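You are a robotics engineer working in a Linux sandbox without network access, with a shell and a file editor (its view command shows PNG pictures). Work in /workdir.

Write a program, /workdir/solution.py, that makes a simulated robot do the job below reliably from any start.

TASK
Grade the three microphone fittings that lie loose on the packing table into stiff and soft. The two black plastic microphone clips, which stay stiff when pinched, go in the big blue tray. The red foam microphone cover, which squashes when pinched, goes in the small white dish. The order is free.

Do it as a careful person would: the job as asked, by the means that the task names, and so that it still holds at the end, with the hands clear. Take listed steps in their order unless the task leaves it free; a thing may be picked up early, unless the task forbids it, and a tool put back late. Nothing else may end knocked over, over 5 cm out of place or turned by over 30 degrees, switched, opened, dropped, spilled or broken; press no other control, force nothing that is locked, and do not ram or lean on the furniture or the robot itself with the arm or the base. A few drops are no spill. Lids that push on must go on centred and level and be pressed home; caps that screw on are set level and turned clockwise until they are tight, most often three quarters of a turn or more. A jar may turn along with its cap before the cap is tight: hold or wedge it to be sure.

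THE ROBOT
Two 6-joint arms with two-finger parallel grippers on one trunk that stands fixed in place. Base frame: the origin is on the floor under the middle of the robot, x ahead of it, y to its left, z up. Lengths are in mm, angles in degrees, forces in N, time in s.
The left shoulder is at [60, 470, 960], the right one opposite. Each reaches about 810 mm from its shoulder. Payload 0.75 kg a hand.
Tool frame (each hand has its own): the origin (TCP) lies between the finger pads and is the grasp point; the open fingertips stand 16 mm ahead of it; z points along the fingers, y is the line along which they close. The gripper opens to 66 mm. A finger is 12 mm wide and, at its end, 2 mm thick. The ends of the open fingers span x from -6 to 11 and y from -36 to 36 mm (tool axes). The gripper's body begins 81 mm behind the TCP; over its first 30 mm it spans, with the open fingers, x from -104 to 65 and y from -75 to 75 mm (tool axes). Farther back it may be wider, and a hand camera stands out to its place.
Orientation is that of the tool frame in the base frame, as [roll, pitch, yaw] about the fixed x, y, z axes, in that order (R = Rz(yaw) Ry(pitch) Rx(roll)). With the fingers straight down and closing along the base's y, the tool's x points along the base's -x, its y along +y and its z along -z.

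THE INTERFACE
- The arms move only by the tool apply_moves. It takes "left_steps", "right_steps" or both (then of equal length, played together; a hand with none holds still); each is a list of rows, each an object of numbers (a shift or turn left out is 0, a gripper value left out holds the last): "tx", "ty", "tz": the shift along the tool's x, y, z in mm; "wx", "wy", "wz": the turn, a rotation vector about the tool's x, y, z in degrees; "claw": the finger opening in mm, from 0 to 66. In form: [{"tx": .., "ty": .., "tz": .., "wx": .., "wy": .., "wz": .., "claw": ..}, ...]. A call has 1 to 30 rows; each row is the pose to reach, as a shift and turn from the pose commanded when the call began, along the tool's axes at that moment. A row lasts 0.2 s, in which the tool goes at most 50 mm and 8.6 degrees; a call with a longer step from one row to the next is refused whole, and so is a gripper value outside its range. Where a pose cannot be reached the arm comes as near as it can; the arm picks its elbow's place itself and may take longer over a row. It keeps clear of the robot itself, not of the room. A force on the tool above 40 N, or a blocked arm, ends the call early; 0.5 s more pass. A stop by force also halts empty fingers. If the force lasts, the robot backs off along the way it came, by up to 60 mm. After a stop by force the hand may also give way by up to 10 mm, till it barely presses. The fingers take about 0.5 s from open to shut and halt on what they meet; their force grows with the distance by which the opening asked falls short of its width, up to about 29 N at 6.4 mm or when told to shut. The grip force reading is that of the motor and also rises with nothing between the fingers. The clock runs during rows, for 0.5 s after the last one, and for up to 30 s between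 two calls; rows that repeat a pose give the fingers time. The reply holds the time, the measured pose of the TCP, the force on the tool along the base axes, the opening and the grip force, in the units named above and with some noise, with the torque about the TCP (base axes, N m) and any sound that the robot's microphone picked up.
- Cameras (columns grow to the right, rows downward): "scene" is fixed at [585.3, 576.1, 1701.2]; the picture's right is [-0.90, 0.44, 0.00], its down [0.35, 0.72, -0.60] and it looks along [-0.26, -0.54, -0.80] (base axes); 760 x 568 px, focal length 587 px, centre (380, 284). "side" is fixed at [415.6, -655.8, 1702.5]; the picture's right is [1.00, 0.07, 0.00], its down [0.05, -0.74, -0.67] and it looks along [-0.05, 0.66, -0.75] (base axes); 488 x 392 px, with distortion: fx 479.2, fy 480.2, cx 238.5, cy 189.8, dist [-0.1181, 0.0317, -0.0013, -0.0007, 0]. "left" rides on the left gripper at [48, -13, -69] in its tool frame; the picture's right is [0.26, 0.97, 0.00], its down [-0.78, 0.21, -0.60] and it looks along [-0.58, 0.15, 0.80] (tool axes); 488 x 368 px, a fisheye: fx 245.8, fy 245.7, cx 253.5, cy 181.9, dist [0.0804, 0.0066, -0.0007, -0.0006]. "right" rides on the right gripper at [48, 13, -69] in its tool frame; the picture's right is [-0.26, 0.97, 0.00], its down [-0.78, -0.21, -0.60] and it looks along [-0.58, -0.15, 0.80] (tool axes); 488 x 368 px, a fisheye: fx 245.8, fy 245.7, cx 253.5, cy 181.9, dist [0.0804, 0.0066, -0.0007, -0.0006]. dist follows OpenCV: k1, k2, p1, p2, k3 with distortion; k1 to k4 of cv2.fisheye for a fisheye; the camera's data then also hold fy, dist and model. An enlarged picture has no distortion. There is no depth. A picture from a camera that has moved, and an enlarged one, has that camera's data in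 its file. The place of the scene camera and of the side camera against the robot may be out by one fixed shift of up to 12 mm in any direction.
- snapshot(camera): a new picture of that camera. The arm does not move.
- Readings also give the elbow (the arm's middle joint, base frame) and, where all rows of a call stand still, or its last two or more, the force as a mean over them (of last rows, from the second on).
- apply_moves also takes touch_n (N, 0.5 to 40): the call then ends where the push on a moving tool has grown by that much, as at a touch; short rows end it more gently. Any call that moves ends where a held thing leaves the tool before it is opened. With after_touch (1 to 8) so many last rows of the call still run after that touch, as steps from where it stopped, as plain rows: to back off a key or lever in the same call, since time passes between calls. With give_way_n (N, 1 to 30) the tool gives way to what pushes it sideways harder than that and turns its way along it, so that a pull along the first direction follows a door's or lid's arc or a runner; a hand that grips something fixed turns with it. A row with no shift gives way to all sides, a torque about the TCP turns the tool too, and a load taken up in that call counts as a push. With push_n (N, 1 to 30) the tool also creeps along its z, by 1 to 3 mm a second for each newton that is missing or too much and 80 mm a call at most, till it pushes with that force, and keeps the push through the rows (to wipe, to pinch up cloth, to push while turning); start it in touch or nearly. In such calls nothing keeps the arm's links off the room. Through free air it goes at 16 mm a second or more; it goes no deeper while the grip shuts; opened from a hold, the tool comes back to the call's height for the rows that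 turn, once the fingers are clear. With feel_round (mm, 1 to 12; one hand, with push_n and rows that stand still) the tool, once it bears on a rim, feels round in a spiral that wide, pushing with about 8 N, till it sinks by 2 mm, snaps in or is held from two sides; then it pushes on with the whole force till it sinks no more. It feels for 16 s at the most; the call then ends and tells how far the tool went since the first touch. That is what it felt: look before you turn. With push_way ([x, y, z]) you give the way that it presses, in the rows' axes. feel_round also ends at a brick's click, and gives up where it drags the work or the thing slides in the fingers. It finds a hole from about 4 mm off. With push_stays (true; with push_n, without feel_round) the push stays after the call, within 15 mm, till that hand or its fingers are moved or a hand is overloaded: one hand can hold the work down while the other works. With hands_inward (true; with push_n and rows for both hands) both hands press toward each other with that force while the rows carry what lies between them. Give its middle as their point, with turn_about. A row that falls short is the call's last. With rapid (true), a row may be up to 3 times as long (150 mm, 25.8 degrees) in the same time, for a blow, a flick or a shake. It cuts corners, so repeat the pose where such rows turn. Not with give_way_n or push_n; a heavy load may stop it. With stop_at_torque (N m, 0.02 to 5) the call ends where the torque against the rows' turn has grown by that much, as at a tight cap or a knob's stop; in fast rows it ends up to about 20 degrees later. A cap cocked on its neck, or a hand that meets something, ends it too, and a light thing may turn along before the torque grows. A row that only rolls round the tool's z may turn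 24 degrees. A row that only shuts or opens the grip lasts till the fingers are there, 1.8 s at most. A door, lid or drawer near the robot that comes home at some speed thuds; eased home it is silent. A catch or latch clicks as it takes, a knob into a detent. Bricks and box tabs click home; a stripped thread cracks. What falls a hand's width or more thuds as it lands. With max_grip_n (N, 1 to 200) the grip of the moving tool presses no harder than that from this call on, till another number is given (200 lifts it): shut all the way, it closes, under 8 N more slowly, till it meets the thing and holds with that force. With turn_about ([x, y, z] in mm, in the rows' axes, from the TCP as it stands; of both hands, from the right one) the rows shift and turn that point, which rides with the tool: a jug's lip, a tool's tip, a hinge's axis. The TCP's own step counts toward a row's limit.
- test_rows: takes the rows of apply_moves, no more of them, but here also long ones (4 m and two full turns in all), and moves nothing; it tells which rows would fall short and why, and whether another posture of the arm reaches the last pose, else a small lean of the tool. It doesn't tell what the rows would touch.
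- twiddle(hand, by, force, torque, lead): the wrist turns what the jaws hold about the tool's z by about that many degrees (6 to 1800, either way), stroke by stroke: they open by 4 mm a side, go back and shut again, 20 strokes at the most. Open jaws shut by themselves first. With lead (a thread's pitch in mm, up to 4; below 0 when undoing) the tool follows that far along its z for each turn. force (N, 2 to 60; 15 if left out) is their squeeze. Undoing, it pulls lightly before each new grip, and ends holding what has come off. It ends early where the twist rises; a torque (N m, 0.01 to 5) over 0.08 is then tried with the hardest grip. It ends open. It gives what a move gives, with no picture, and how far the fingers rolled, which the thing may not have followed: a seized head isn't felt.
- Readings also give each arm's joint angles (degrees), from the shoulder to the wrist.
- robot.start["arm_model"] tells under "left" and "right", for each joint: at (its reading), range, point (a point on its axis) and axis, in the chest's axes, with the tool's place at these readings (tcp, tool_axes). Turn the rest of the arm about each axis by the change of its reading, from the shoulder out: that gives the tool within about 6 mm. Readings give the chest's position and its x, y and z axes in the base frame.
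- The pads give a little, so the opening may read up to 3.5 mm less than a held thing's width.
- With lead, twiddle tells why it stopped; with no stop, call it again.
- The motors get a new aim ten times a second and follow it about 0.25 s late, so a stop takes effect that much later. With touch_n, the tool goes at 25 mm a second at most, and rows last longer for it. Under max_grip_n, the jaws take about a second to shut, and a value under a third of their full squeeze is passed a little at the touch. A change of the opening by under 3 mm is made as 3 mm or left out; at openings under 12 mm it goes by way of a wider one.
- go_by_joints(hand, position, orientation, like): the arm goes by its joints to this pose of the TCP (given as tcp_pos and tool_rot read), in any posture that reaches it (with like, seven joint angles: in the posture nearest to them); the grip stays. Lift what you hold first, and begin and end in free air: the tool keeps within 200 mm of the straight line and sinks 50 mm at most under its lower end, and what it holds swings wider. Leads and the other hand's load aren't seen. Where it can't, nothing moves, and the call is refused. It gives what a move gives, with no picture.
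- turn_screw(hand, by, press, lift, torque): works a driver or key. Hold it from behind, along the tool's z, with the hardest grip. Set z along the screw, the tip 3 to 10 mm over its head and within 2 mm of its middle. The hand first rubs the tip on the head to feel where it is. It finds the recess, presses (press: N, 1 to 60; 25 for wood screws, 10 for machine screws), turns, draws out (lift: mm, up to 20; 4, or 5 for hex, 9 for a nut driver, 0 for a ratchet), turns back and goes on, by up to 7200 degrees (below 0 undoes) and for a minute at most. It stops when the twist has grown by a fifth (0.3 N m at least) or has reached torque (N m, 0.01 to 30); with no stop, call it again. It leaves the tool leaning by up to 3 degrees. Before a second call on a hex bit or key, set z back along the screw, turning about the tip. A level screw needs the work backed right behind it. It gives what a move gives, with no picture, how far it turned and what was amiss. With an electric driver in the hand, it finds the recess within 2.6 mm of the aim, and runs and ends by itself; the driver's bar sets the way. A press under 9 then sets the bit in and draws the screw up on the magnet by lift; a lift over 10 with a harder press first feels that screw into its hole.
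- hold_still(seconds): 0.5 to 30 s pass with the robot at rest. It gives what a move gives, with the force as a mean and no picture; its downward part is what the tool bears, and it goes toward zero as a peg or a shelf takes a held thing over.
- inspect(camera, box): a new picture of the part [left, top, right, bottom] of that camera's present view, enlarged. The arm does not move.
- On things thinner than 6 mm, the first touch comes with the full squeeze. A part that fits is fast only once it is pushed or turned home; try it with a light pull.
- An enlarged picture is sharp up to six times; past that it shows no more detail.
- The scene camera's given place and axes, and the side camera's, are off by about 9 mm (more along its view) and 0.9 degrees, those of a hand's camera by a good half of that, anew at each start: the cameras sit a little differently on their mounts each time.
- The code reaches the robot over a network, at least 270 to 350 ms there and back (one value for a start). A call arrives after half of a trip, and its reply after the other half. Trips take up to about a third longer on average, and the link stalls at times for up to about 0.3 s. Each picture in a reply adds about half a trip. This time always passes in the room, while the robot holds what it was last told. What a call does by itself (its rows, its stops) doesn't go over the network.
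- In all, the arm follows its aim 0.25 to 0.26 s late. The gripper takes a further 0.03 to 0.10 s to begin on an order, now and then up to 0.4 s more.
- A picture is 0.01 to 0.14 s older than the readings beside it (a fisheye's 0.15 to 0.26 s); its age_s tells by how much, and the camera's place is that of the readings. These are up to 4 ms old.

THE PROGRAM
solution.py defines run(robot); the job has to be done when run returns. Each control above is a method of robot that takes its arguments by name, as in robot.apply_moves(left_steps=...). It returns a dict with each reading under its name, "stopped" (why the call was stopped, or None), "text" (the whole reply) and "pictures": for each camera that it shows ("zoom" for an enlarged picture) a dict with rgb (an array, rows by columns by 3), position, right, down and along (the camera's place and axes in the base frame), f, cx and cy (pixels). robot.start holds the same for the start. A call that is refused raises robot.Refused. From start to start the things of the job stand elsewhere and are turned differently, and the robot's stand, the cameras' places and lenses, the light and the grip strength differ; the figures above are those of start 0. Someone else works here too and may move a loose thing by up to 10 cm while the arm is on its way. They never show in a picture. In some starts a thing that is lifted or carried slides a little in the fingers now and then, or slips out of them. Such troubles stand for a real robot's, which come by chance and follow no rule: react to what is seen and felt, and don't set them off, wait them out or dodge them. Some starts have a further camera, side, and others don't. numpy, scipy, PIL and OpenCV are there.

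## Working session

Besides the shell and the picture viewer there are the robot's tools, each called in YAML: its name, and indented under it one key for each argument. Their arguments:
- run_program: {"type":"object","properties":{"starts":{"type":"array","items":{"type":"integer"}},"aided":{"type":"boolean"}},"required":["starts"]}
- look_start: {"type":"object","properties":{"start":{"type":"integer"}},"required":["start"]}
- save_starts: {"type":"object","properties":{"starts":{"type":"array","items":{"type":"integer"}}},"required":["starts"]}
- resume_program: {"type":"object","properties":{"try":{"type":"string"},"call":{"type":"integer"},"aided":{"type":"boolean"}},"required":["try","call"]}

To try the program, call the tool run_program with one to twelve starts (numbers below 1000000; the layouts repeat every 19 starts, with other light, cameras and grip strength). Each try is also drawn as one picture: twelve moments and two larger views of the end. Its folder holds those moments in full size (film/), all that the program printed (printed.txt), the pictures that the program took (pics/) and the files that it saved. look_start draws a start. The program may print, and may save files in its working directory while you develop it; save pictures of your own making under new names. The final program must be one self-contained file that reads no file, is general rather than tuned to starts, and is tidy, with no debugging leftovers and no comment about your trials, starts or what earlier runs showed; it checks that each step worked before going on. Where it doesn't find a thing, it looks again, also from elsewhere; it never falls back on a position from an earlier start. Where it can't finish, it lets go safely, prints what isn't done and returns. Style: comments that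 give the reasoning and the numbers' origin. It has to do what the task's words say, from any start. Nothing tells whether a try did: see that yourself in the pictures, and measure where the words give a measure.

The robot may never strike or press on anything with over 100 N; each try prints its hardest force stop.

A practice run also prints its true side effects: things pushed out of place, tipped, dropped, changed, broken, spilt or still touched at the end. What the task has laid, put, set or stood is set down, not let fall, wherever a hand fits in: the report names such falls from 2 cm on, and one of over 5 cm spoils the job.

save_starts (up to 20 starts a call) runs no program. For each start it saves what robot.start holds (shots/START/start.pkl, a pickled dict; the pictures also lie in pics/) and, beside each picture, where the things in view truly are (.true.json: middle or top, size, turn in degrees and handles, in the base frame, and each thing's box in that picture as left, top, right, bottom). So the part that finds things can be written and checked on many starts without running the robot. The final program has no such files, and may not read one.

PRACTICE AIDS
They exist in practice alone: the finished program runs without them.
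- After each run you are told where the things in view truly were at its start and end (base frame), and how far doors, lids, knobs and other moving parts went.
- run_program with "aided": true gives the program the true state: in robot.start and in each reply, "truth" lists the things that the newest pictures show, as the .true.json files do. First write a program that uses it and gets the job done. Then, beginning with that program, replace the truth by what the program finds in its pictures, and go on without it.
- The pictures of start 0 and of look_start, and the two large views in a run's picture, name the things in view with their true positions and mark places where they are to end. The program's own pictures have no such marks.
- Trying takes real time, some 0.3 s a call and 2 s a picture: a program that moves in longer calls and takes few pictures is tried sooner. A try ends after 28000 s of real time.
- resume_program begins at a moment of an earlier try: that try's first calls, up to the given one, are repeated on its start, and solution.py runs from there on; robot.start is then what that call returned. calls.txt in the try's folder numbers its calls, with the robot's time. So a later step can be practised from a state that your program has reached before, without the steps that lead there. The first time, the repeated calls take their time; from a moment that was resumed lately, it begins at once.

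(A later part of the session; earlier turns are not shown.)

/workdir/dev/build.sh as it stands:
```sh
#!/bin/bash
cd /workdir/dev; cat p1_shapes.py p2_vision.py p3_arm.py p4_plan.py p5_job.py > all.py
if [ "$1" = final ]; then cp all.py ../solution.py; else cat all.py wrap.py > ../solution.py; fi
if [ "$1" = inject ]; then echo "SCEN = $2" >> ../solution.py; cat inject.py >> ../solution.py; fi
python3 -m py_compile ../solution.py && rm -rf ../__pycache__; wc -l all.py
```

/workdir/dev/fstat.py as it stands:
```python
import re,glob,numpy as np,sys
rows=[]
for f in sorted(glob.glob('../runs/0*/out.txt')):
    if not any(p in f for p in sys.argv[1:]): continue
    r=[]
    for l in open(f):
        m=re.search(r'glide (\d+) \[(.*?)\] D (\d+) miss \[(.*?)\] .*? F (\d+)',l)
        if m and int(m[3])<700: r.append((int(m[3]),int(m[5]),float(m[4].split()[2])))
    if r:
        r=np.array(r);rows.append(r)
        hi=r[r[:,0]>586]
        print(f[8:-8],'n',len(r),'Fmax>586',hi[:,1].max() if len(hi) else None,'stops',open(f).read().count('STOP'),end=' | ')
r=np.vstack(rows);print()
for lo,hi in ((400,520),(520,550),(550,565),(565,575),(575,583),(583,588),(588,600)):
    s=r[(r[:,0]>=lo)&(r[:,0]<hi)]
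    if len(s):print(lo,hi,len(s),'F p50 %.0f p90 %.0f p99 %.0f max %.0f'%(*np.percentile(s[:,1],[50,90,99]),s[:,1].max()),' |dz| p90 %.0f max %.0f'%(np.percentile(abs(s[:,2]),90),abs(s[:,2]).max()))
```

run_program:
  starts: [1018,1033,1035,1037,1030,1032,1052,1056]

```text
start 1018: the program ran to its end; ended at 186 s after 92 calls; force stops 0; side effects: none; picture: runs/017_start1018/film.png
truly, at the start (base frame, mm): microphone clip middle [442.0, 98.0, 878.0], turned -73.0 degrees; outgoing mail tray top [520.0, -160.0, 863.0], turned 90.0 degrees; microphone clip middle [574.0, 46.0, 878.0], turned 3.0 degrees; foam windscreen middle [470.0, 170.0, 895.0]; pick dish top [470.0, 310.0, 863.0], turned 90.0 degrees; pick dish middle [470.0, 310.0, 867.0], turned 90.0 degrees; outgoing mail tray middle [520.0, -160.0, 885.0], turned 90.0 degrees; rubber stamp middle [465.0, -380.0, 896.0], turned -90.0 degrees
truly, at the end (base frame, mm): microphone clip middle [479.0, -95.0, 881.0], turned -145.0 degrees; outgoing mail tray top [520.0, -160.0, 863.0], turned 90.0 degrees; microphone clip middle [530.0, -65.0, 881.0], turned 17.0 degrees; foam windscreen middle [476.0, 311.0, 898.0]; pick dish top [470.0, 310.0, 863.0], turned 90.0 degrees; rubber stamp middle [465.0, -480.0, 896.0], turned -90.0 degrees; rubber stamp middle [465.0, -380.0, 896.0], turned -90.0 degrees; print transfer middle [435.0, 650.0, 860.0], its own corners [[385.0, 715.0, 860.0], [385.0, 585.0, 860.0], [485.0, 585.0, 860.0], [485.0, 715.0, 860.0]], 100% lying open; pick dish middle [470.0, 310.0, 867.0], turned 90.0 degrees; sealer timer knob middle [606.0, 578.0, 885.0], turned to 0.0 degrees (shut 0.0, open 270.0); ink pad middle [635.0, -410.0, 868.0],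 turned -90.0 degrees; outgoing mail tray middle [520.0, -160.0, 885.0], turned 90.0 degrees
truly, parts that move: sealer timer knob turns from 0 (shut) to 270 (open) degrees: 0 at the start, 0 to 0 on the way, 0 at the end; postal scale tare key slides from 0 (shut) to 3 (open) mm: -0 at the start, -0 to -0 on the way, -0 at the end; postal scale power key slides from 0 (shut) to 3 (open) mm: -0 at the start, -0 to -0 on the way, -0 at the end; postage print key slides from 0 (shut) to 3 (open) mm: -0 at the start, -0 to -0 on the way, -0 at the end; sealer arm turns from 0 (shut) to 22 (open) degrees: -0 at the start, -0 to -0 on the way, -0 at the end; scale pan slides from 0 (shut) to 10 (open) mm: 0.6 at the start, 0.6 to 0.6 on the way, 0.6 at the end
The foam cover, 60 mm wide, pinches to 8 mm: soft.
The clip, 34 mm wide, pinches to 33 mm: stiff.
The clip, 34 mm wide, pinches to 33 mm: stiff.
Done: 1 of 1 foam cover(s) in the white dish.
Done: 2 of 2 clip(s) in the blue tray.

start 1033: the program ran to its end; ended at 199 s after 98 calls; force stops 0; side effects: none; picture: runs/017_start1033/film.png
truly, at the start (base frame, mm): microphone clip middle [446.0, 75.0, 878.0], turned 110.0 degrees; outgoing mail tray top [520.0, -160.0, 863.0], turned 90.0 degrees; microphone clip middle [595.0, 109.0, 878.0], turned -38.0 degrees; foam windscreen middle [470.0, 170.0, 895.0]; pick dish top [470.0, 310.0, 863.0], turned 90.0 degrees; pick dish middle [470.0, 310.0, 867.0], turned 90.0 degrees; outgoing mail tray middle [520.0, -160.0, 885.0], turned 90.0 degrees; rubber stamp middle [465.0, -380.0, 896.0], turned -90.0 degrees
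truly, at the end (base frame, mm): microphone clip middle [484.0, -80.0, 881.0], turned 6.0 degrees; outgoing mail tray top [521.0, -159.0, 863.0], turned 90.0 degrees; microphone clip middle [544.0, -83.0, 881.0], turned -154.0 degrees; foam windscreen middle [474.0, 313.0, 898.0]; pick dish top [470.0, 310.0, 863.0], turned 90.0 degrees; rubber stamp middle [465.0, -380.0, 896.0], turned -90.0 degrees; rubber stamp middle [465.0, -480.0, 896.0], turned -90.0 degrees; print transfer middle [435.0, 650.0, 860.0], its own corners [[385.0, 715.0, 860.0], [385.0, 585.0, 860.0], [485.0, 585.0, 860.0], [485.0, 715.0, 860.0]], 100% lying open; pick dish middle [470.0, 310.0, 867.0], turned 90.0 degrees; sealer timer knob middle [606.0, 578.0, 885.0], turned to 0.0 degrees (shut 0.0, open 270.0); ink pad middle [635.0, -410.0, 868.0], turned -90.0 degrees; outgoing mail tray middle [521.0, -159.0, 885.0], turned 90.0 degrees
truly, parts that move: postal scale tare key slides from 0 (shut) to 3 (open) mm: -0 at the start, -0 to -0 on the way, -0 at the end; postal scale power key slides from 0 (shut) to 3 (open) mm: -0 at the start, -0 to -0 on the way, -0 at the end; postage print key slides from 0 (shut) to 3 (open) mm: -0 at the start, -0 to -0 on the way, -0 at the end; sealer arm turns from 0 (shut) to 22 (open) degrees: -0 at the start, -0 to -0 on the way, -0 at the end; sealer timer knob turns from 0 (shut) to 270 (open) degrees: 0 at the start, 0 to 0 on the way, 0 at the end; scale pan slides from 0 (shut) to 10 (open) mm: 0.6 at the start, 0.6 to 0.6 on the way, 0.6 at the end
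The foam cover, 60 mm wide, pinches to 8 mm: soft.
The clip, 34 mm wide, pinches to 34 mm: stiff.
The clip, 34 mm wide, pinches to 33 mm: stiff.
Done: 1 of 1 foam cover(s) in the white dish.
Done: 2 of 2 clip(s) in the blue tray.

start 1035: the program ran to its end; ended at 181 s after 91 calls; force stops 0; side effects: none; picture: runs/017_start1035/film.png
truly, at the start (base frame, mm): microphone clip middle [315.0, -12.0, 878.0], turned -34.0 degrees; outgoing mail tray top [470.0, -160.0, 863.0], turned 90.0 degrees; microphone clip middle [567.0, 96.0, 878.0], turned -44.0 degrees; foam windscreen middle [420.0, 170.0, 895.0]; pick dish top [420.0, 310.0, 863.0], turned 90.0 degrees; pick dish middle [420.0, 310.0, 867.0], turned 90.0 degrees; outgoing mail tray middle [470.0, -160.0, 885.0], turned 90.0 degrees; postal scale power key middle [657.0, 190.0, 893.0], slid to -0.0 (shut 0.0, open 3.0); rubber stamp middle [415.0, -380.0, 896.0], turned -90.0 degrees; postal scale tare key middle [657.0, 30.0, 893.0], slid to -0.0 (shut 0.0, open 3.0)
truly, at the end (base frame, mm): microphone clip middle [485.0, -76.0, 881.0], turned 31.0 degrees; outgoing mail tray top [470.0, -160.0, 863.0], turned 90.0 degrees; microphone clip middle [436.0, -97.0, 881.0], turned -145.0 degrees; foam windscreen middle [424.0, 310.0, 898.0]; pick dish top [420.0, 310.0, 863.0], turned 90.0 degrees; rubber stamp middle [415.0, -480.0, 896.0], turned -90.0 degrees; rubber stamp middle [415.0, -380.0, 896.0], turned -90.0 degrees; print transfer middle [385.0, 650.0, 860.0], its own corners [[335.0, 715.0, 860.0], [335.0, 585.0, 860.0], [435.0, 585.0, 860.0], [435.0, 715.0, 860.0]], 100% lying open; sealer timer knob middle [556.0, 578.0, 885.0], turned to 0.0 degrees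 (shut 0.0, open 270.0); pick dish middle [420.0, 310.0, 867.0], turned 90.0 degrees; ink pad middle [585.0, -410.0, 868.0], turned -90.0 degrees; outgoing mail tray middle [470.0, -160.0, 885.0], turned 90.0 degrees; sealer arm middle [714.0, 560.0, 992.0], turned to -0.0 degrees (shut 0.0, open 22.0)
truly, parts that move: postal scale power key slides from 0 (shut) to 3 (open) mm: -0 at the start, -0 to -0 on the way, -0 at the end; postal scale tare key slides from 0 (shut) to 3 (open) mm: -0 at the start, -0 to -0 on the way, -0 at the end; sealer timer knob turns from 0 (shut) to 270 (open) degrees: 0 at the start, 0 to 0 on the way, 0 at the end; sealer arm turns from 0 (shut) to 22 (open) degrees: -0 at the start, -0 to -0 on the way, -0 at the end; postage print key slides from 0 (shut) to 3 (open) mm: -0 at the start, -0 to -0 on the way, -0 at the end; scale pan slides from 0 (shut) to 10 (open) mm: 0.6 at the start, 0.6 to 0.6 on the way, 0.6 at the end
The foam cover, 60 mm wide, pinches to 7 mm: soft.
The clip, 34 mm wide, pinches to 33 mm: stiff.
The clip, 34 mm wide, pinches to 35 mm: stiff.
Done: 1 of 1 foam cover(s) in the white dish.
Done: 2 of 2 clip(s) in the blue tray.

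start 1037: the program ran to its end; ended at 202 s after 97 calls; force stops 0; side effects: none; picture: runs/017_start1037/film.png
truly, at the start (base frame, mm): microphone clip middle [442.0, 98.0, 878.0], turned -73.0 degrees; outgoing mail tray top [520.0, -160.0, 863.0], turned 90.0 degrees; microphone clip middle [574.0, 46.0, 878.0], turned 3.0 degrees; foam windscreen middle [470.0, 170.0, 895.0]; pick dish top [470.0, 310.0, 863.0], turned 90.0 degrees; pick dish middle [470.0, 310.0, 867.0], turned 90.0 degrees; outgoing mail tray middle [520.0, -160.0, 885.0], turned 90.0 degrees; rubber stamp middle [465.0, -380.0, 896.0], turned -90.0 degrees; postal scale power key middle [707.0, 190.0, 893.0], slid to -0.0 (shut 0.0, open 3.0)
truly, at the end (base frame, mm): microphone clip middle [479.0, -97.0, 881.0], turned -147.0 degrees; outgoing mail tray top [520.0, -160.0, 863.0], turned 90.0 degrees; microphone clip middle [526.0, -59.0, 881.0], turned 19.0 degrees; foam windscreen middle [471.0, 308.0, 898.0]; pick dish top [470.0, 310.0, 863.0], turned 90.0 degrees; rubber stamp middle [465.0, -480.0, 896.0], turned -90.0 degrees; rubber stamp middle [465.0, -380.0, 896.0], turned -90.0 degrees; print transfer middle [435.0, 650.0, 860.0], its own corners [[385.0, 715.0, 860.0], [385.0, 585.0, 860.0], [485.0, 585.0, 860.0], [485.0, 715.0, 860.0]], 100% lying open; pick dish middle [470.0, 310.0, 867.0], turned 90.0 degrees; sealer timer knob middle [606.0, 578.0, 885.0], turned to 0.0 degrees (shut 0.0, open 270.0); ink pad middle [635.0, -410.0, 868.0], turned -90.0 degrees; outgoing mail tray middle [520.0, -160.0, 885.0], turned 90.0 degrees
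truly, parts that move: postal scale power key slides from 0 (shut) to 3 (open) mm: -0 at the start, -0 to -0 on the way, -0 at the end; sealer timer knob turns from 0 (shut) to 270 (open) degrees: 0 at the start, 0 to 0 on the way, 0 at the end; postal scale tare key slides from 0 (shut) to 3 (open) mm: -0 at the start, -0 to -0 on the way, -0 at the end; postage print key slides from 0 (shut) to 3 (open) mm: -0 at the start, -0 to -0 on the way, -0 at the end; sealer arm turns from 0 (shut) to 22 (open) degrees: -0 at the start, -0 to -0 on the way, -0 at the end; scale pan slides from 0 (shut) to 10 (open) mm: 0.6 at the start, 0.6 to 0.6 on the way, 0.6 at the end
The foam cover, 60 mm wide, pinches to 7 mm: soft.
The clip, 34 mm wide, pinches to 33 mm: stiff.
The clip, 34 mm wide, pinches to 33 mm: stiff.
Done: 1 of 1 foam cover(s) in the white dish.
Done: 2 of 2 clip(s) in the blue tray.

start 1030: the program ran to its end; ended at 183 s after 89 calls; force stops 0; side effects: none; picture: runs/017_start1030/film.png
truly, at the start (base frame, mm): microphone clip middle [381.0, 61.0, 878.0], turned -96.0 degrees; outgoing mail tray top [470.0, -160.0, 863.0], turned 90.0 degrees; microphone clip middle [590.0, 138.0, 878.0], turned 169.0 degrees; foam windscreen middle [420.0, 170.0, 895.0]; pick dish top [420.0, 310.0, 863.0], turned 90.0 degrees; outgoing mail tray middle [470.0, -160.0, 885.0], turned 90.0 degrees; pick dish middle [420.0, 310.0, 867.0], turned 90.0 degrees; rubber stamp middle [415.0, -380.0, 896.0], turned -90.0 degrees; postal scale tare key middle [657.0, 30.0, 893.0], slid to -0.0 (shut 0.0, open 3.0); postal scale power key middle [657.0, 190.0, 893.0], slid to -0.0 (shut 0.0, open 3.0)
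truly, at the end (base frame, mm): microphone clip middle [496.0, -92.0, 881.0], turned -160.0 degrees; outgoing mail tray top [470.0, -159.0, 863.0], turned 90.0 degrees; microphone clip middle [435.0, -106.0, 881.0], turned -165.0 degrees; foam windscreen middle [425.0, 309.0, 898.0]; pick dish top [420.0, 310.0, 863.0], turned 90.0 degrees; rubber stamp middle [415.0, -480.0, 896.0], turned -90.0 degrees; rubber stamp middle [415.0, -380.0, 896.0], turned -90.0 degrees; print transfer middle [385.0, 650.0, 860.0], its own corners [[335.0, 715.0, 860.0], [335.0, 585.0, 860.0], [435.0, 585.0, 860.0], [435.0, 715.0, 860.0]], 100% lying open; pick dish middle [420.0, 310.0, 867.0], turned 90.0 degrees; sealer timer knob middle [556.0, 578.0, 885.0], turned to 0.0 degrees (shut 0.0, open 270.0); ink pad middle [585.0, -410.0, 868.0], turned -90.0 degrees; outgoing mail tray middle [470.0, -159.0, 885.0], turned 90.0 degrees; sealer arm middle [714.0, 560.0, 992.0], turned to -0.0 degrees (shut 0.0, open 22.0)
truly, parts that move: postal scale tare key slides from 0 (shut) to 3 (open) mm: -0 at the start, -0 to -0 on the way, -0 at the end; postal scale power key slides from 0 (shut) to 3 (open) mm: -0 at the start, -0 to -0 on the way, -0 at the end; sealer timer knob turns from 0 (shut) to 270 (open) degrees: 0 at the start, 0 to 0 on the way, 0 at the end; sealer arm turns from 0 (shut) to 22 (open) degrees: -0 at the start, -0 to -0 on the way, -0 at the end; postage print key slides from 0 (shut) to 3 (open) mm: -0 at the start, -0 to -0 on the way, -0 at the end; scale pan slides from 0 (shut) to 10 (open) mm: 0.6 at the start, 0.6 to 0.6 on the way, 0.6 at the end
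The foam cover, 60 mm wide, pinches to 10 mm: soft.
The clip, 34 mm wide, pinches to 33 mm: stiff.
The clip, 34 mm wide, pinches to 34 mm: stiff.
Done: 1 of 1 foam cover(s) in the white dish.
Done: 2 of 2 clip(s) in the blue tray.

start 1032: the program ran to its end; ended at 182 s after 90 calls; force stops 0; side effects: none; picture: runs/017_start1032/film.png
truly, at the start (base frame, mm): microphone clip middle [355.0, 101.0, 878.0], turned 40.0 degrees; outgoing mail tray top [520.0, -110.0, 863.0], turned 90.0 degrees; microphone clip middle [584.0, 157.0, 878.0], turned -97.0 degrees; foam windscreen middle [470.0, 220.0, 895.0]; pick dish top [470.0, 360.0, 863.0], turned 90.0 degrees; pick dish middle [470.0, 360.0, 867.0], turned 90.0 degrees; outgoing mail tray middle [520.0, -110.0, 885.0], turned 90.0 degrees; rubber stamp middle [465.0, -330.0, 896.0], turned -90.0 degrees; postal scale power key middle [707.0, 240.0, 893.0], slid to -0.0 (shut 0.0, open 3.0); postal scale tare key middle [707.0, 80.0, 893.0], slid to -0.0 (shut 0.0, open 3.0)
truly, at the end (base frame, mm): microphone clip middle [517.0, -33.0, 881.0], turned 39.0 degrees; outgoing mail tray top [520.0, -110.0, 863.0], turned 90.0 degrees; microphone clip middle [483.0, -63.0, 881.0], turned -126.0 degrees; foam windscreen middle [475.0, 356.0, 898.0]; pick dish top [470.0, 360.0, 863.0], turned 90.0 degrees; rubber stamp middle [465.0, -430.0, 896.0], turned -90.0 degrees; rubber stamp middle [465.0, -330.0, 896.0], turned -90.0 degrees; print transfer middle [435.0, 700.0, 860.0], its own corners [[385.0, 765.0, 860.0], [385.0, 635.0, 860.0], [485.0, 635.0, 860.0], [485.0, 765.0, 860.0]], 100% lying open; pick dish middle [470.0, 360.0, 867.0], turned 90.0 degrees; sealer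 timer knob middle [606.0, 628.0, 885.0], turned to 0.0 degrees (shut 0.0, open 270.0); ink pad middle [635.0, -360.0, 868.0], turned -90.0 degrees
truly, parts that move: postal scale power key slides from 0 (shut) to 3 (open) mm: -0 at the start, -0 to -0 on the way, -0 at the end; postal scale tare key slides from 0 (shut) to 3 (open) mm: -0 at the start, -0 to -0 on the way, -0 at the end; sealer timer knob turns from 0 (shut) to 270 (open) degrees: 0 at the start, 0 to 0 on the way, 0 at the end; postage print key slides from 0 (shut) to 3 (open) mm: -0 at the start, -0 to -0 on the way, -0 at the end; sealer arm turns from 0 (shut) to 22 (open) degrees: -0 at the start, -0 to -0 on the way, -0 at the end; scale pan slides from 0 (shut) to 10 (open) mm: 0.6 at the start, 0.6 to 0.6 on the way, 0.6 at the end
The foam cover, 60 mm wide, pinches to 6 mm: soft.
The clip, 34 mm wide, pinches to 33 mm: stiff.
The clip, 34 mm wide, pinches to 33 mm: stiff.
Done: 1 of 1 foam cover(s) in the white dish.
Done: 2 of 2 clip(s) in the blue tray.

start 1052: the program ran to its end; ended at 188 s after 93 calls; force stops 0; side effects: none; picture: runs/017_start1052/film.png
truly, at the start (base frame, mm): microphone clip middle [446.0, 75.0, 878.0], turned 110.0 degrees; outgoing mail tray top [520.0, -160.0, 863.0], turned 90.0 degrees; microphone clip middle [595.0, 109.0, 878.0], turned -38.0 degrees; foam windscreen middle [470.0, 170.0, 895.0]; pick dish top [470.0, 310.0, 863.0], turned 90.0 degrees; pick dish middle [470.0, 310.0, 867.0], turned 90.0 degrees; outgoing mail tray middle [520.0, -160.0, 885.0], turned 90.0 degrees; rubber stamp middle [465.0, -380.0, 896.0], turned -90.0 degrees
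truly, at the end (base frame, mm): microphone clip middle [480.0, -83.0, 881.0], turned 6.0 degrees; outgoing mail tray top [520.0, -160.0, 863.0], turned 90.0 degrees; microphone clip middle [541.0, -93.0, 881.0], turned -157.0 degrees; foam windscreen middle [470.0, 310.0, 898.0]; pick dish top [470.0, 310.0, 863.0], turned 90.0 degrees; rubber stamp middle [465.0, -480.0, 896.0], turned -90.0 degrees; rubber stamp middle [465.0, -380.0, 896.0], turned -90.0 degrees; print transfer middle [435.0, 650.0, 860.0], its own corners [[385.0, 715.0, 860.0], [385.0, 585.0, 860.0], [485.0, 585.0, 860.0], [485.0, 715.0, 860.0]], 100% lying open; pick dish middle [470.0, 310.0, 867.0], turned 90.0 degrees; sealer timer knob middle [606.0, 578.0, 885.0], turned to 0.0 degrees (shut 0.0, open 270.0); ink pad middle [635.0, -410.0, 868.0], turned -90.0 degrees; outgoing mail tray middle [520.0, -160.0, 885.0], turned 90.0 degrees
truly, parts that move: sealer timer knob turns from 0 (shut) to 270 (open) degrees: 0 at the start, 0 to 0 on the way, 0 at the end; postal scale tare key slides from 0 (shut) to 3 (open) mm: -0 at the start, -0 to -0 on the way, -0 at the end; postal scale power key slides from 0 (shut) to 3 (open) mm: -0 at the start, -0 to -0 on the way, -0 at the end; sealer arm turns from 0 (shut) to 22 (open) degrees: -0 at the start, -0 to -0 on the way, -0 at the end; scale pan slides from 0 (shut) to 10 (open) mm: 0.6 at the start, 0.6 to 0.6 on the way, 0.6 at the end; postage print key slides from 0 (shut) to 3 (open) mm: -0 at the start, -0 to -0 on the way, -0 at the end
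The foam cover, 60 mm wide, pinches to 10 mm: soft.
The clip, 34 mm wide, pinches to 35 mm: stiff.
The clip, 34 mm wide, pinches to 33 mm: stiff.
Done: 1 of 1 foam cover(s) in the white dish.
Done: 2 of 2 clip(s) in the blue tray.

start 1056: the program ran to its end; ended at 182 s after 89 calls; force stops 0; side effects: none; picture: runs/017_start1056/film.png
truly, at the start (base frame, mm): microphone clip middle [442.0, 98.0, 878.0], turned -73.0 degrees; outgoing mail tray top [520.0, -160.0, 863.0], turned 90.0 degrees; microphone clip middle [574.0, 46.0, 878.0], turned 3.0 degrees; foam windscreen middle [470.0, 170.0, 895.0]; pick dish top [470.0, 310.0, 863.0], turned 90.0 degrees; pick dish middle [470.0, 310.0, 867.0], turned 90.0 degrees; outgoing mail tray middle [520.0, -160.0, 885.0], turned 90.0 degrees; rubber stamp middle [465.0, -380.0, 896.0], turned -90.0 degrees
truly, at the end (base frame, mm): microphone clip middle [481.0, -95.0, 881.0], turned -146.0 degrees; outgoing mail tray top [520.0, -160.0, 863.0], turned 90.0 degrees; microphone clip middle [527.0, -62.0, 881.0], turned 18.0 degrees; foam windscreen middle [475.0, 312.0, 898.0]; pick dish top [470.0, 310.0, 863.0], turned 90.0 degrees; rubber stamp middle [465.0, -480.0, 896.0], turned -90.0 degrees; rubber stamp middle [465.0, -380.0, 896.0], turned -90.0 degrees; print transfer middle [435.0, 650.0, 860.0], its own corners [[385.0, 715.0, 860.0], [385.0, 585.0, 860.0], [485.0, 585.0, 860.0], [485.0, 715.0, 860.0]], 100% lying open; pick dish middle [470.0, 310.0, 867.0], turned 90.0 degrees; sealer timer knob middle [606.0, 578.0, 885.0], turned to 0.0 degrees (shut 0.0, open 270.0); ink pad middle [635.0, -410.0, 868.0], turned -90.0 degrees; outgoing mail tray middle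 [520.0, -160.0, 885.0], turned 90.0 degrees
truly, parts that move: sealer timer knob turns from 0 (shut) to 270 (open) degrees: 0 at the start, 0 to 0 on the way, 0 at the end; postal scale tare key slides from 0 (shut) to 3 (open) mm: -0 at the start, -0 to -0 on the way, -0 at the end; postal scale power key slides from 0 (shut) to 3 (open) mm: -0 at the start, -0 to -0 on the way, -0 at the end; postage print key slides from 0 (shut) to 3 (open) mm: -0 at the start, -0 to -0 on the way, -0 at the end; sealer arm turns from 0 (shut) to 22 (open) degrees: -0 at the start, -0 to -0 on the way, -0 at the end; scale pan slides from 0 (shut) to 10 (open) mm: 0.6 at the start, 0.6 to 0.6 on the way, 0.6 at the end
The foam cover, 60 mm wide, pinches to 7 mm: soft.
The clip, 34 mm wide, pinches to 33 mm: stiff.
The clip, 34 mm wide, pinches to 33 mm: stiff.
Done: 1 of 1 foam cover(s) in the white dish.
Done: 2 of 2 clip(s) in the blue tray.
```

```bash
cd /workdir/dev; python3 fstat.py 017_ | tail -8; grep -E "^==|release|grasp|call .*claw|LOOK" ../runs/017_start1032/out.txt | cut -c1-210 | tail -36; for d in ../runs/017_*; do echo $d $(grep -c "3.0})" $d/out.txt) $(grep cpu $d/out.txt); done
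```

```text
017_start1018 n 60 Fmax>586 31.0 stops 0 | 017_start1030 n 56 Fmax>586 33.0 stops 0 | 017_start1032 n 56 Fmax>586 31.0 stops 0 | 017_start1033 n 63 Fmax>586 36.0 stops 0 | 017_start1035 n 57 Fmax>586 32.0 stops 0 | 017_start1037 n 64 Fmax>586 None stops 0 | 017_start1052 n 59 Fmax>586 34.0 stops 0 | 017_start1056 n 58 Fmax>586 None stops 0 | 
400 520 130 F p50 9 p90 17 p99 21 max 22  |dz| p90 18 max 28
520 550 60 F p50 9 p90 21 p99 24 max 25  |dz| p90 20 max 27
550 565 53 F p50 17 p90 26 p99 28 max 29  |dz| p90 13 max 27
565 575 208 F p50 24 p90 32 p99 34 max 35  |dz| p90 28 max 37
575 583 6 F p50 30 p90 31 p99 31 max 31  |dz| p90 3 max 4
583 588 9 F p50 31 p90 34 p99 34 max 34  |dz| p90 6 max 9
588 600 7 F p50 33 p90 35 p99 36 max 36  |dz| p90 5 max 5
LOOK 8 call 41 err [ 3.7 -0.4 -1. ] (521.9, -109.8, 90, 1.0, 0.74) (470.6, 355.1, 90, 0.95) [('clip', 0, 591.3, 153.0, -97, 0.87), ('foam cover', 0, 475.7, 351.4, -5, 0.98), ('clip', 0, 358.0, 100.0, 40, 0.96)]
  grasp [365  91 899 -22 -18 -50] roll 0 twist 1 room 12
   call 43  ({'claw': 50.0}, {'max_grip_n': 200}) gap 49.6 F 0.1  {}
LOOK 9 call 44 err [ 2.7 -0.2 -0.7] (523.0, -109.6, 90, 1.0, 0.54) (470.6, 355.1, 90, 0.95) [('clip', 0, 591.3, 153.0, -97, 0.87), ('foam cover', 0, 475.7, 351.4, -5, 0.98), ('clip', 0, 357.3, 101.2, 40, 0.95)]
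  grasp [364  93 899 -22 -18 -50] roll 0 twist 1 room 12
   call 46  ({'claw': 0.0}, {'max_grip_n': 200}) gap 32.9 F 25.0  {}
== place call 46
  release [535 -36 907 -28 -23 -50] ('clip', 0, 529.9, -30.2, 40, 0.0) tilt 8 room 15
LOOK 10 call 51 err [ 1.9 -0.3 -0.6] (519.6, -109.6, 90, 1.0, 0.41) (470.6, 355.1, 90, 0.95) [('clip', 0, 591.3, 153.0, -97, 0.87), ('foam cover', 0, 475.7, 351.4, -5, 0.98)]
  release [528 -41 907 -28 -23 -51] ('clip', 0, 523.1, -34.9, 39, 0.0) tilt 8 room 15
== set_down call 52
   call 55  ({'claw': 0.0}, {'max_grip_n': 3.0}) gap 33.8 F 5.0  {}
   call 57  ({'claw': 44.0}, {'max_grip_n': 200}) gap 43.7 F 0.0  {}
   call 60  ({'claw': 66.0}, {'max_grip_n': 200}) gap 65.7 F 0.1  {}
== check_home call 60
LOOK 11 call 63 err [ 4.6  0.2 -1.7] (528.4, -111.0, 90, 0.99, 0.77) (470.6, 355.1, 90, 0.95) [('foam cover', 0, 475.7, 351.4, -5, 0.98), ('clip', 0, 592.9, 159.7, -96, 0.9), ('clip', 0, 523.9, -36.4, 39, 0.86)
== pick call 63
  grasp [577 161 899  -3 -28  -6] roll 0 twist 25 room 12
LOOK 12 call 66 err [ 3.3  0.2 -1.7] (528.4, -111.0, 90, 0.99, 0.26) (470.6, 355.1, 90, 0.95) [('foam cover', 0, 475.7, 351.4, -5, 0.98), ('clip', 0, 523.9, -36.4, 39, 0.86), ('clip', 0, 588.6, 157.7, -96, 0.89
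  grasp [573 159 899  -3 -28  -6] roll 0 twist 25 room 12
   call 68  ({'claw': 50.0}, {'max_grip_n': 200}) gap 49.6 F 0.0  {}
LOOK 13 call 69 err [ 2.2  0.2 -1.7] (528.4, -111.0, 90, 0.99, 0.12) (470.6, 355.1, 90, 0.95) [('foam cover', 0, 475.7, 351.4, -5, 0.98), ('clip', 0, 523.9, -36.4, 39, 0.86), ('clip', 0, 587.1, 158.1, -96, 0.79
  grasp [571 160 899  -3 -28  -6] roll 0 twist 25 room 12
   call 71  ({'claw': 0.0}, {'max_grip_n': 200}) gap 32.9 F 24.8  {}
== place call 71
  release [478 -63 902 -19 -26 -35] ('clip', 0, 491.8, -73.6, -125, 0.0) tilt 4 room 12
LOOK 14 call 76 err [ 2.1  0.  -0.8] (523.4, -108.2, 90, 1.0, 0.38) (470.6, 355.1, 90, 0.95) [('foam cover', 0, 475.7, 351.4, -5, 0.98), ('clip', 0, 521.9, -31.3, 39, 0.91)]
  release [470 -52 902 -16 -23 -35] ('clip', 0, 483.0, -61.6, -125, 0.0) tilt 0 room 11
== set_down call 77
   call 80  ({'claw': 44.0}, {'max_grip_n': 200}) gap 44.0 F 0.0  {}
   call 83  ({'claw': 66.0}, {'max_grip_n': 200}) gap 66.0 F 0.1  {}
== check_home call 83
LOOK 15 call 86 err [ 6.5  0.6 -2.2] (534.4, -109.8, 90, 0.91, 0.82) (470.6, 355.1, 90, 0.95) [('foam cover', 0, 475.7, 351.4, -5, 0.98), ('clip', 0, 526.8, -35.3, 39, 0.94), ('clip', 0, 492.8, -67.3, -126, 0.8
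== check_home call 86
LOOK 16 call 89 err [ 6.5  0.6 -2.2] (534.4, -109.8, 90, 0.91, 0.23) (470.6, 355.1, 90, 0.95) [('clip', 0, 526.8, -35.3, 39, 0.94), ('clip', 0, 492.8, -67.3, -126, 0.88), ('foam cover', 0, 481.9, 354.9, -1, 0.9
== finish call 89
../runs/017_start1018 0 cpu 48
../runs/017_start1030 1 cpu 47
../runs/017_start1032 2 cpu 41
../runs/017_start1033 0 cpu 50
../runs/017_start1035 1 cpu 42
../runs/017_start1037 1 cpu 59
../runs/017_start1052 1 cpu 45
../runs/017_start1056 0 cpu 46
```

View /workdir/runs/017_start1032/film.png

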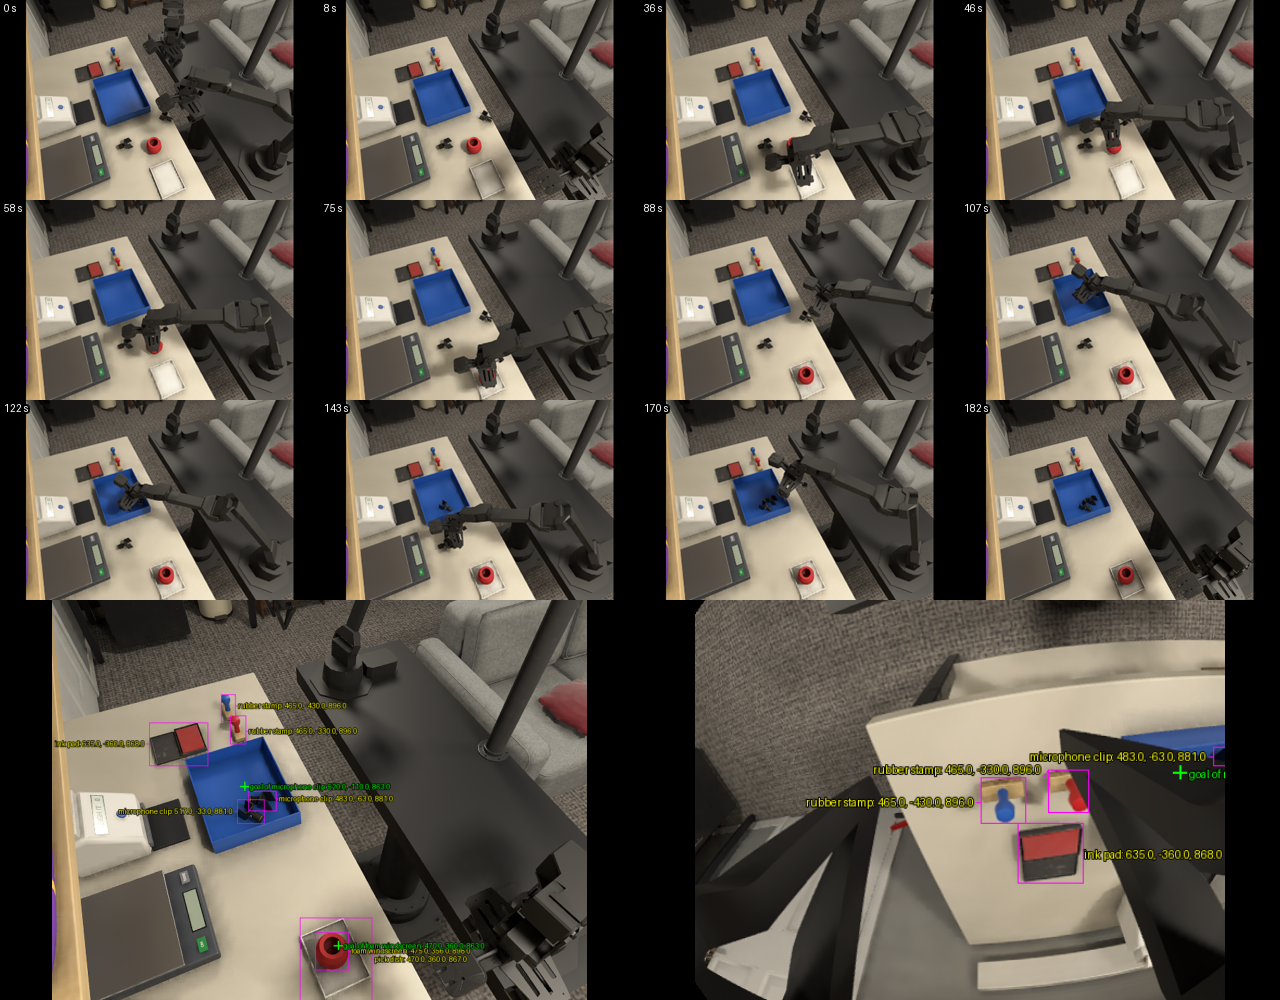

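```bash
cd /workdir/dev; cat inject.py; cat brief.py
```

```text
# ======== fault injection for testing the recovery (not part of the final program)
_I = dict(rng=None, todo=None)
_init = Job.__init__
def _i(self, robot):
    _init(self, robot)
    _I['rng'] = np.random.default_rng(int(abs(robot.start['pictures']['scene']['position'][0]) * 10))
    _I['todo'] = list(SCEN)
Job.__init__ = _i
def _take(name):
    if name in _I['todo']:
        _I['todo'].remove(name); print('INJECT', name); return True
def _off(lo=50, hi=100):
    a = _I['rng'].uniform(0, 6.28); return _I['rng'].uniform(lo, hi) * np.array([np.cos(a), np.sin(a)])
_carry = Job.carry
def _c(self, goal):
    if _take('drop ' + self.grasp.thing.kind.name[:4]):
        a, b = to_numbers(self.arm.pose()), to_numbers(goal)
        _carry(self, from_numbers(a + (b - a) * _I['rng'].uniform(0.0, 0.7)))
        self.arm.open(66); self.arm.shut(grip_for(self.grasp.thing.kind)); _P('   empty gap', self.arm.gap())
        raise Mishap('it fell')
    _carry(self, goal)
Job.carry = _c
_approach = Job.approach
def _a(self, thing):
    if _take('move ' + thing.kind.name[:4]):
        self.fittings.remove(thing); thing = thing.moved(*_off(), 40); self.fittings.append(thing)
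    g = _approach(self, thing)
    if _take('late ' + thing.kind.name[:4]):
        self.fittings.remove(g.thing); t = g.thing.moved(*_off(70, 100)); self.fittings.append(t)
        g = self.choose_grasp(t); self.travel(backed(g.pose, 40), 10)
    return g
Job.approach = _a
_place = Job.place
def _pl(self):
    if self.grasp.thing.kind is FOAM and _take('move dish'): self.dish = self.dish.moved(*_off(30, 100))
    if self.grasp.thing.kind is CLIP and _take('move tray'): self.tray = self.tray.moved(*_off(30, 100))
    _place(self)
Job.place = _pl
_fh = Job.follow_home
def _f(self):
    if not _take('blind'): _fh(self)
Job.follow_home = _f
import sys,re,ast
for line in open(f'/workdir/runs/{sys.argv[1]}/out.txt'):
    line=line.rstrip()
    if line.strip().startswith('truth'):
        t=ast.literal_eval(line.strip()[6:]); line='     T '+' '.join('%s(%d,%d,%d|%s,%s)'%(n[:2],*c,y if y is None else int(y),ti) for n,c,y,ti in sorted(t))
    elif line.strip().startswith('found'):
        if len(sys.argv)<3: continue
    else:
        line=re.sub(r'\s+',' ',line).replace('foam cover','foam').replace("'",'').replace(', ',',').replace('[ ','[')
        line=re.sub(r' q6.*','',line)
    print(line[:230])
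```

```bash
cd /workdir/dev; ./build.sh inject "['drop foam','drop clip','move foam','move clip','late clip','move dish','move tray']"
```

```text
1252 all.py
```

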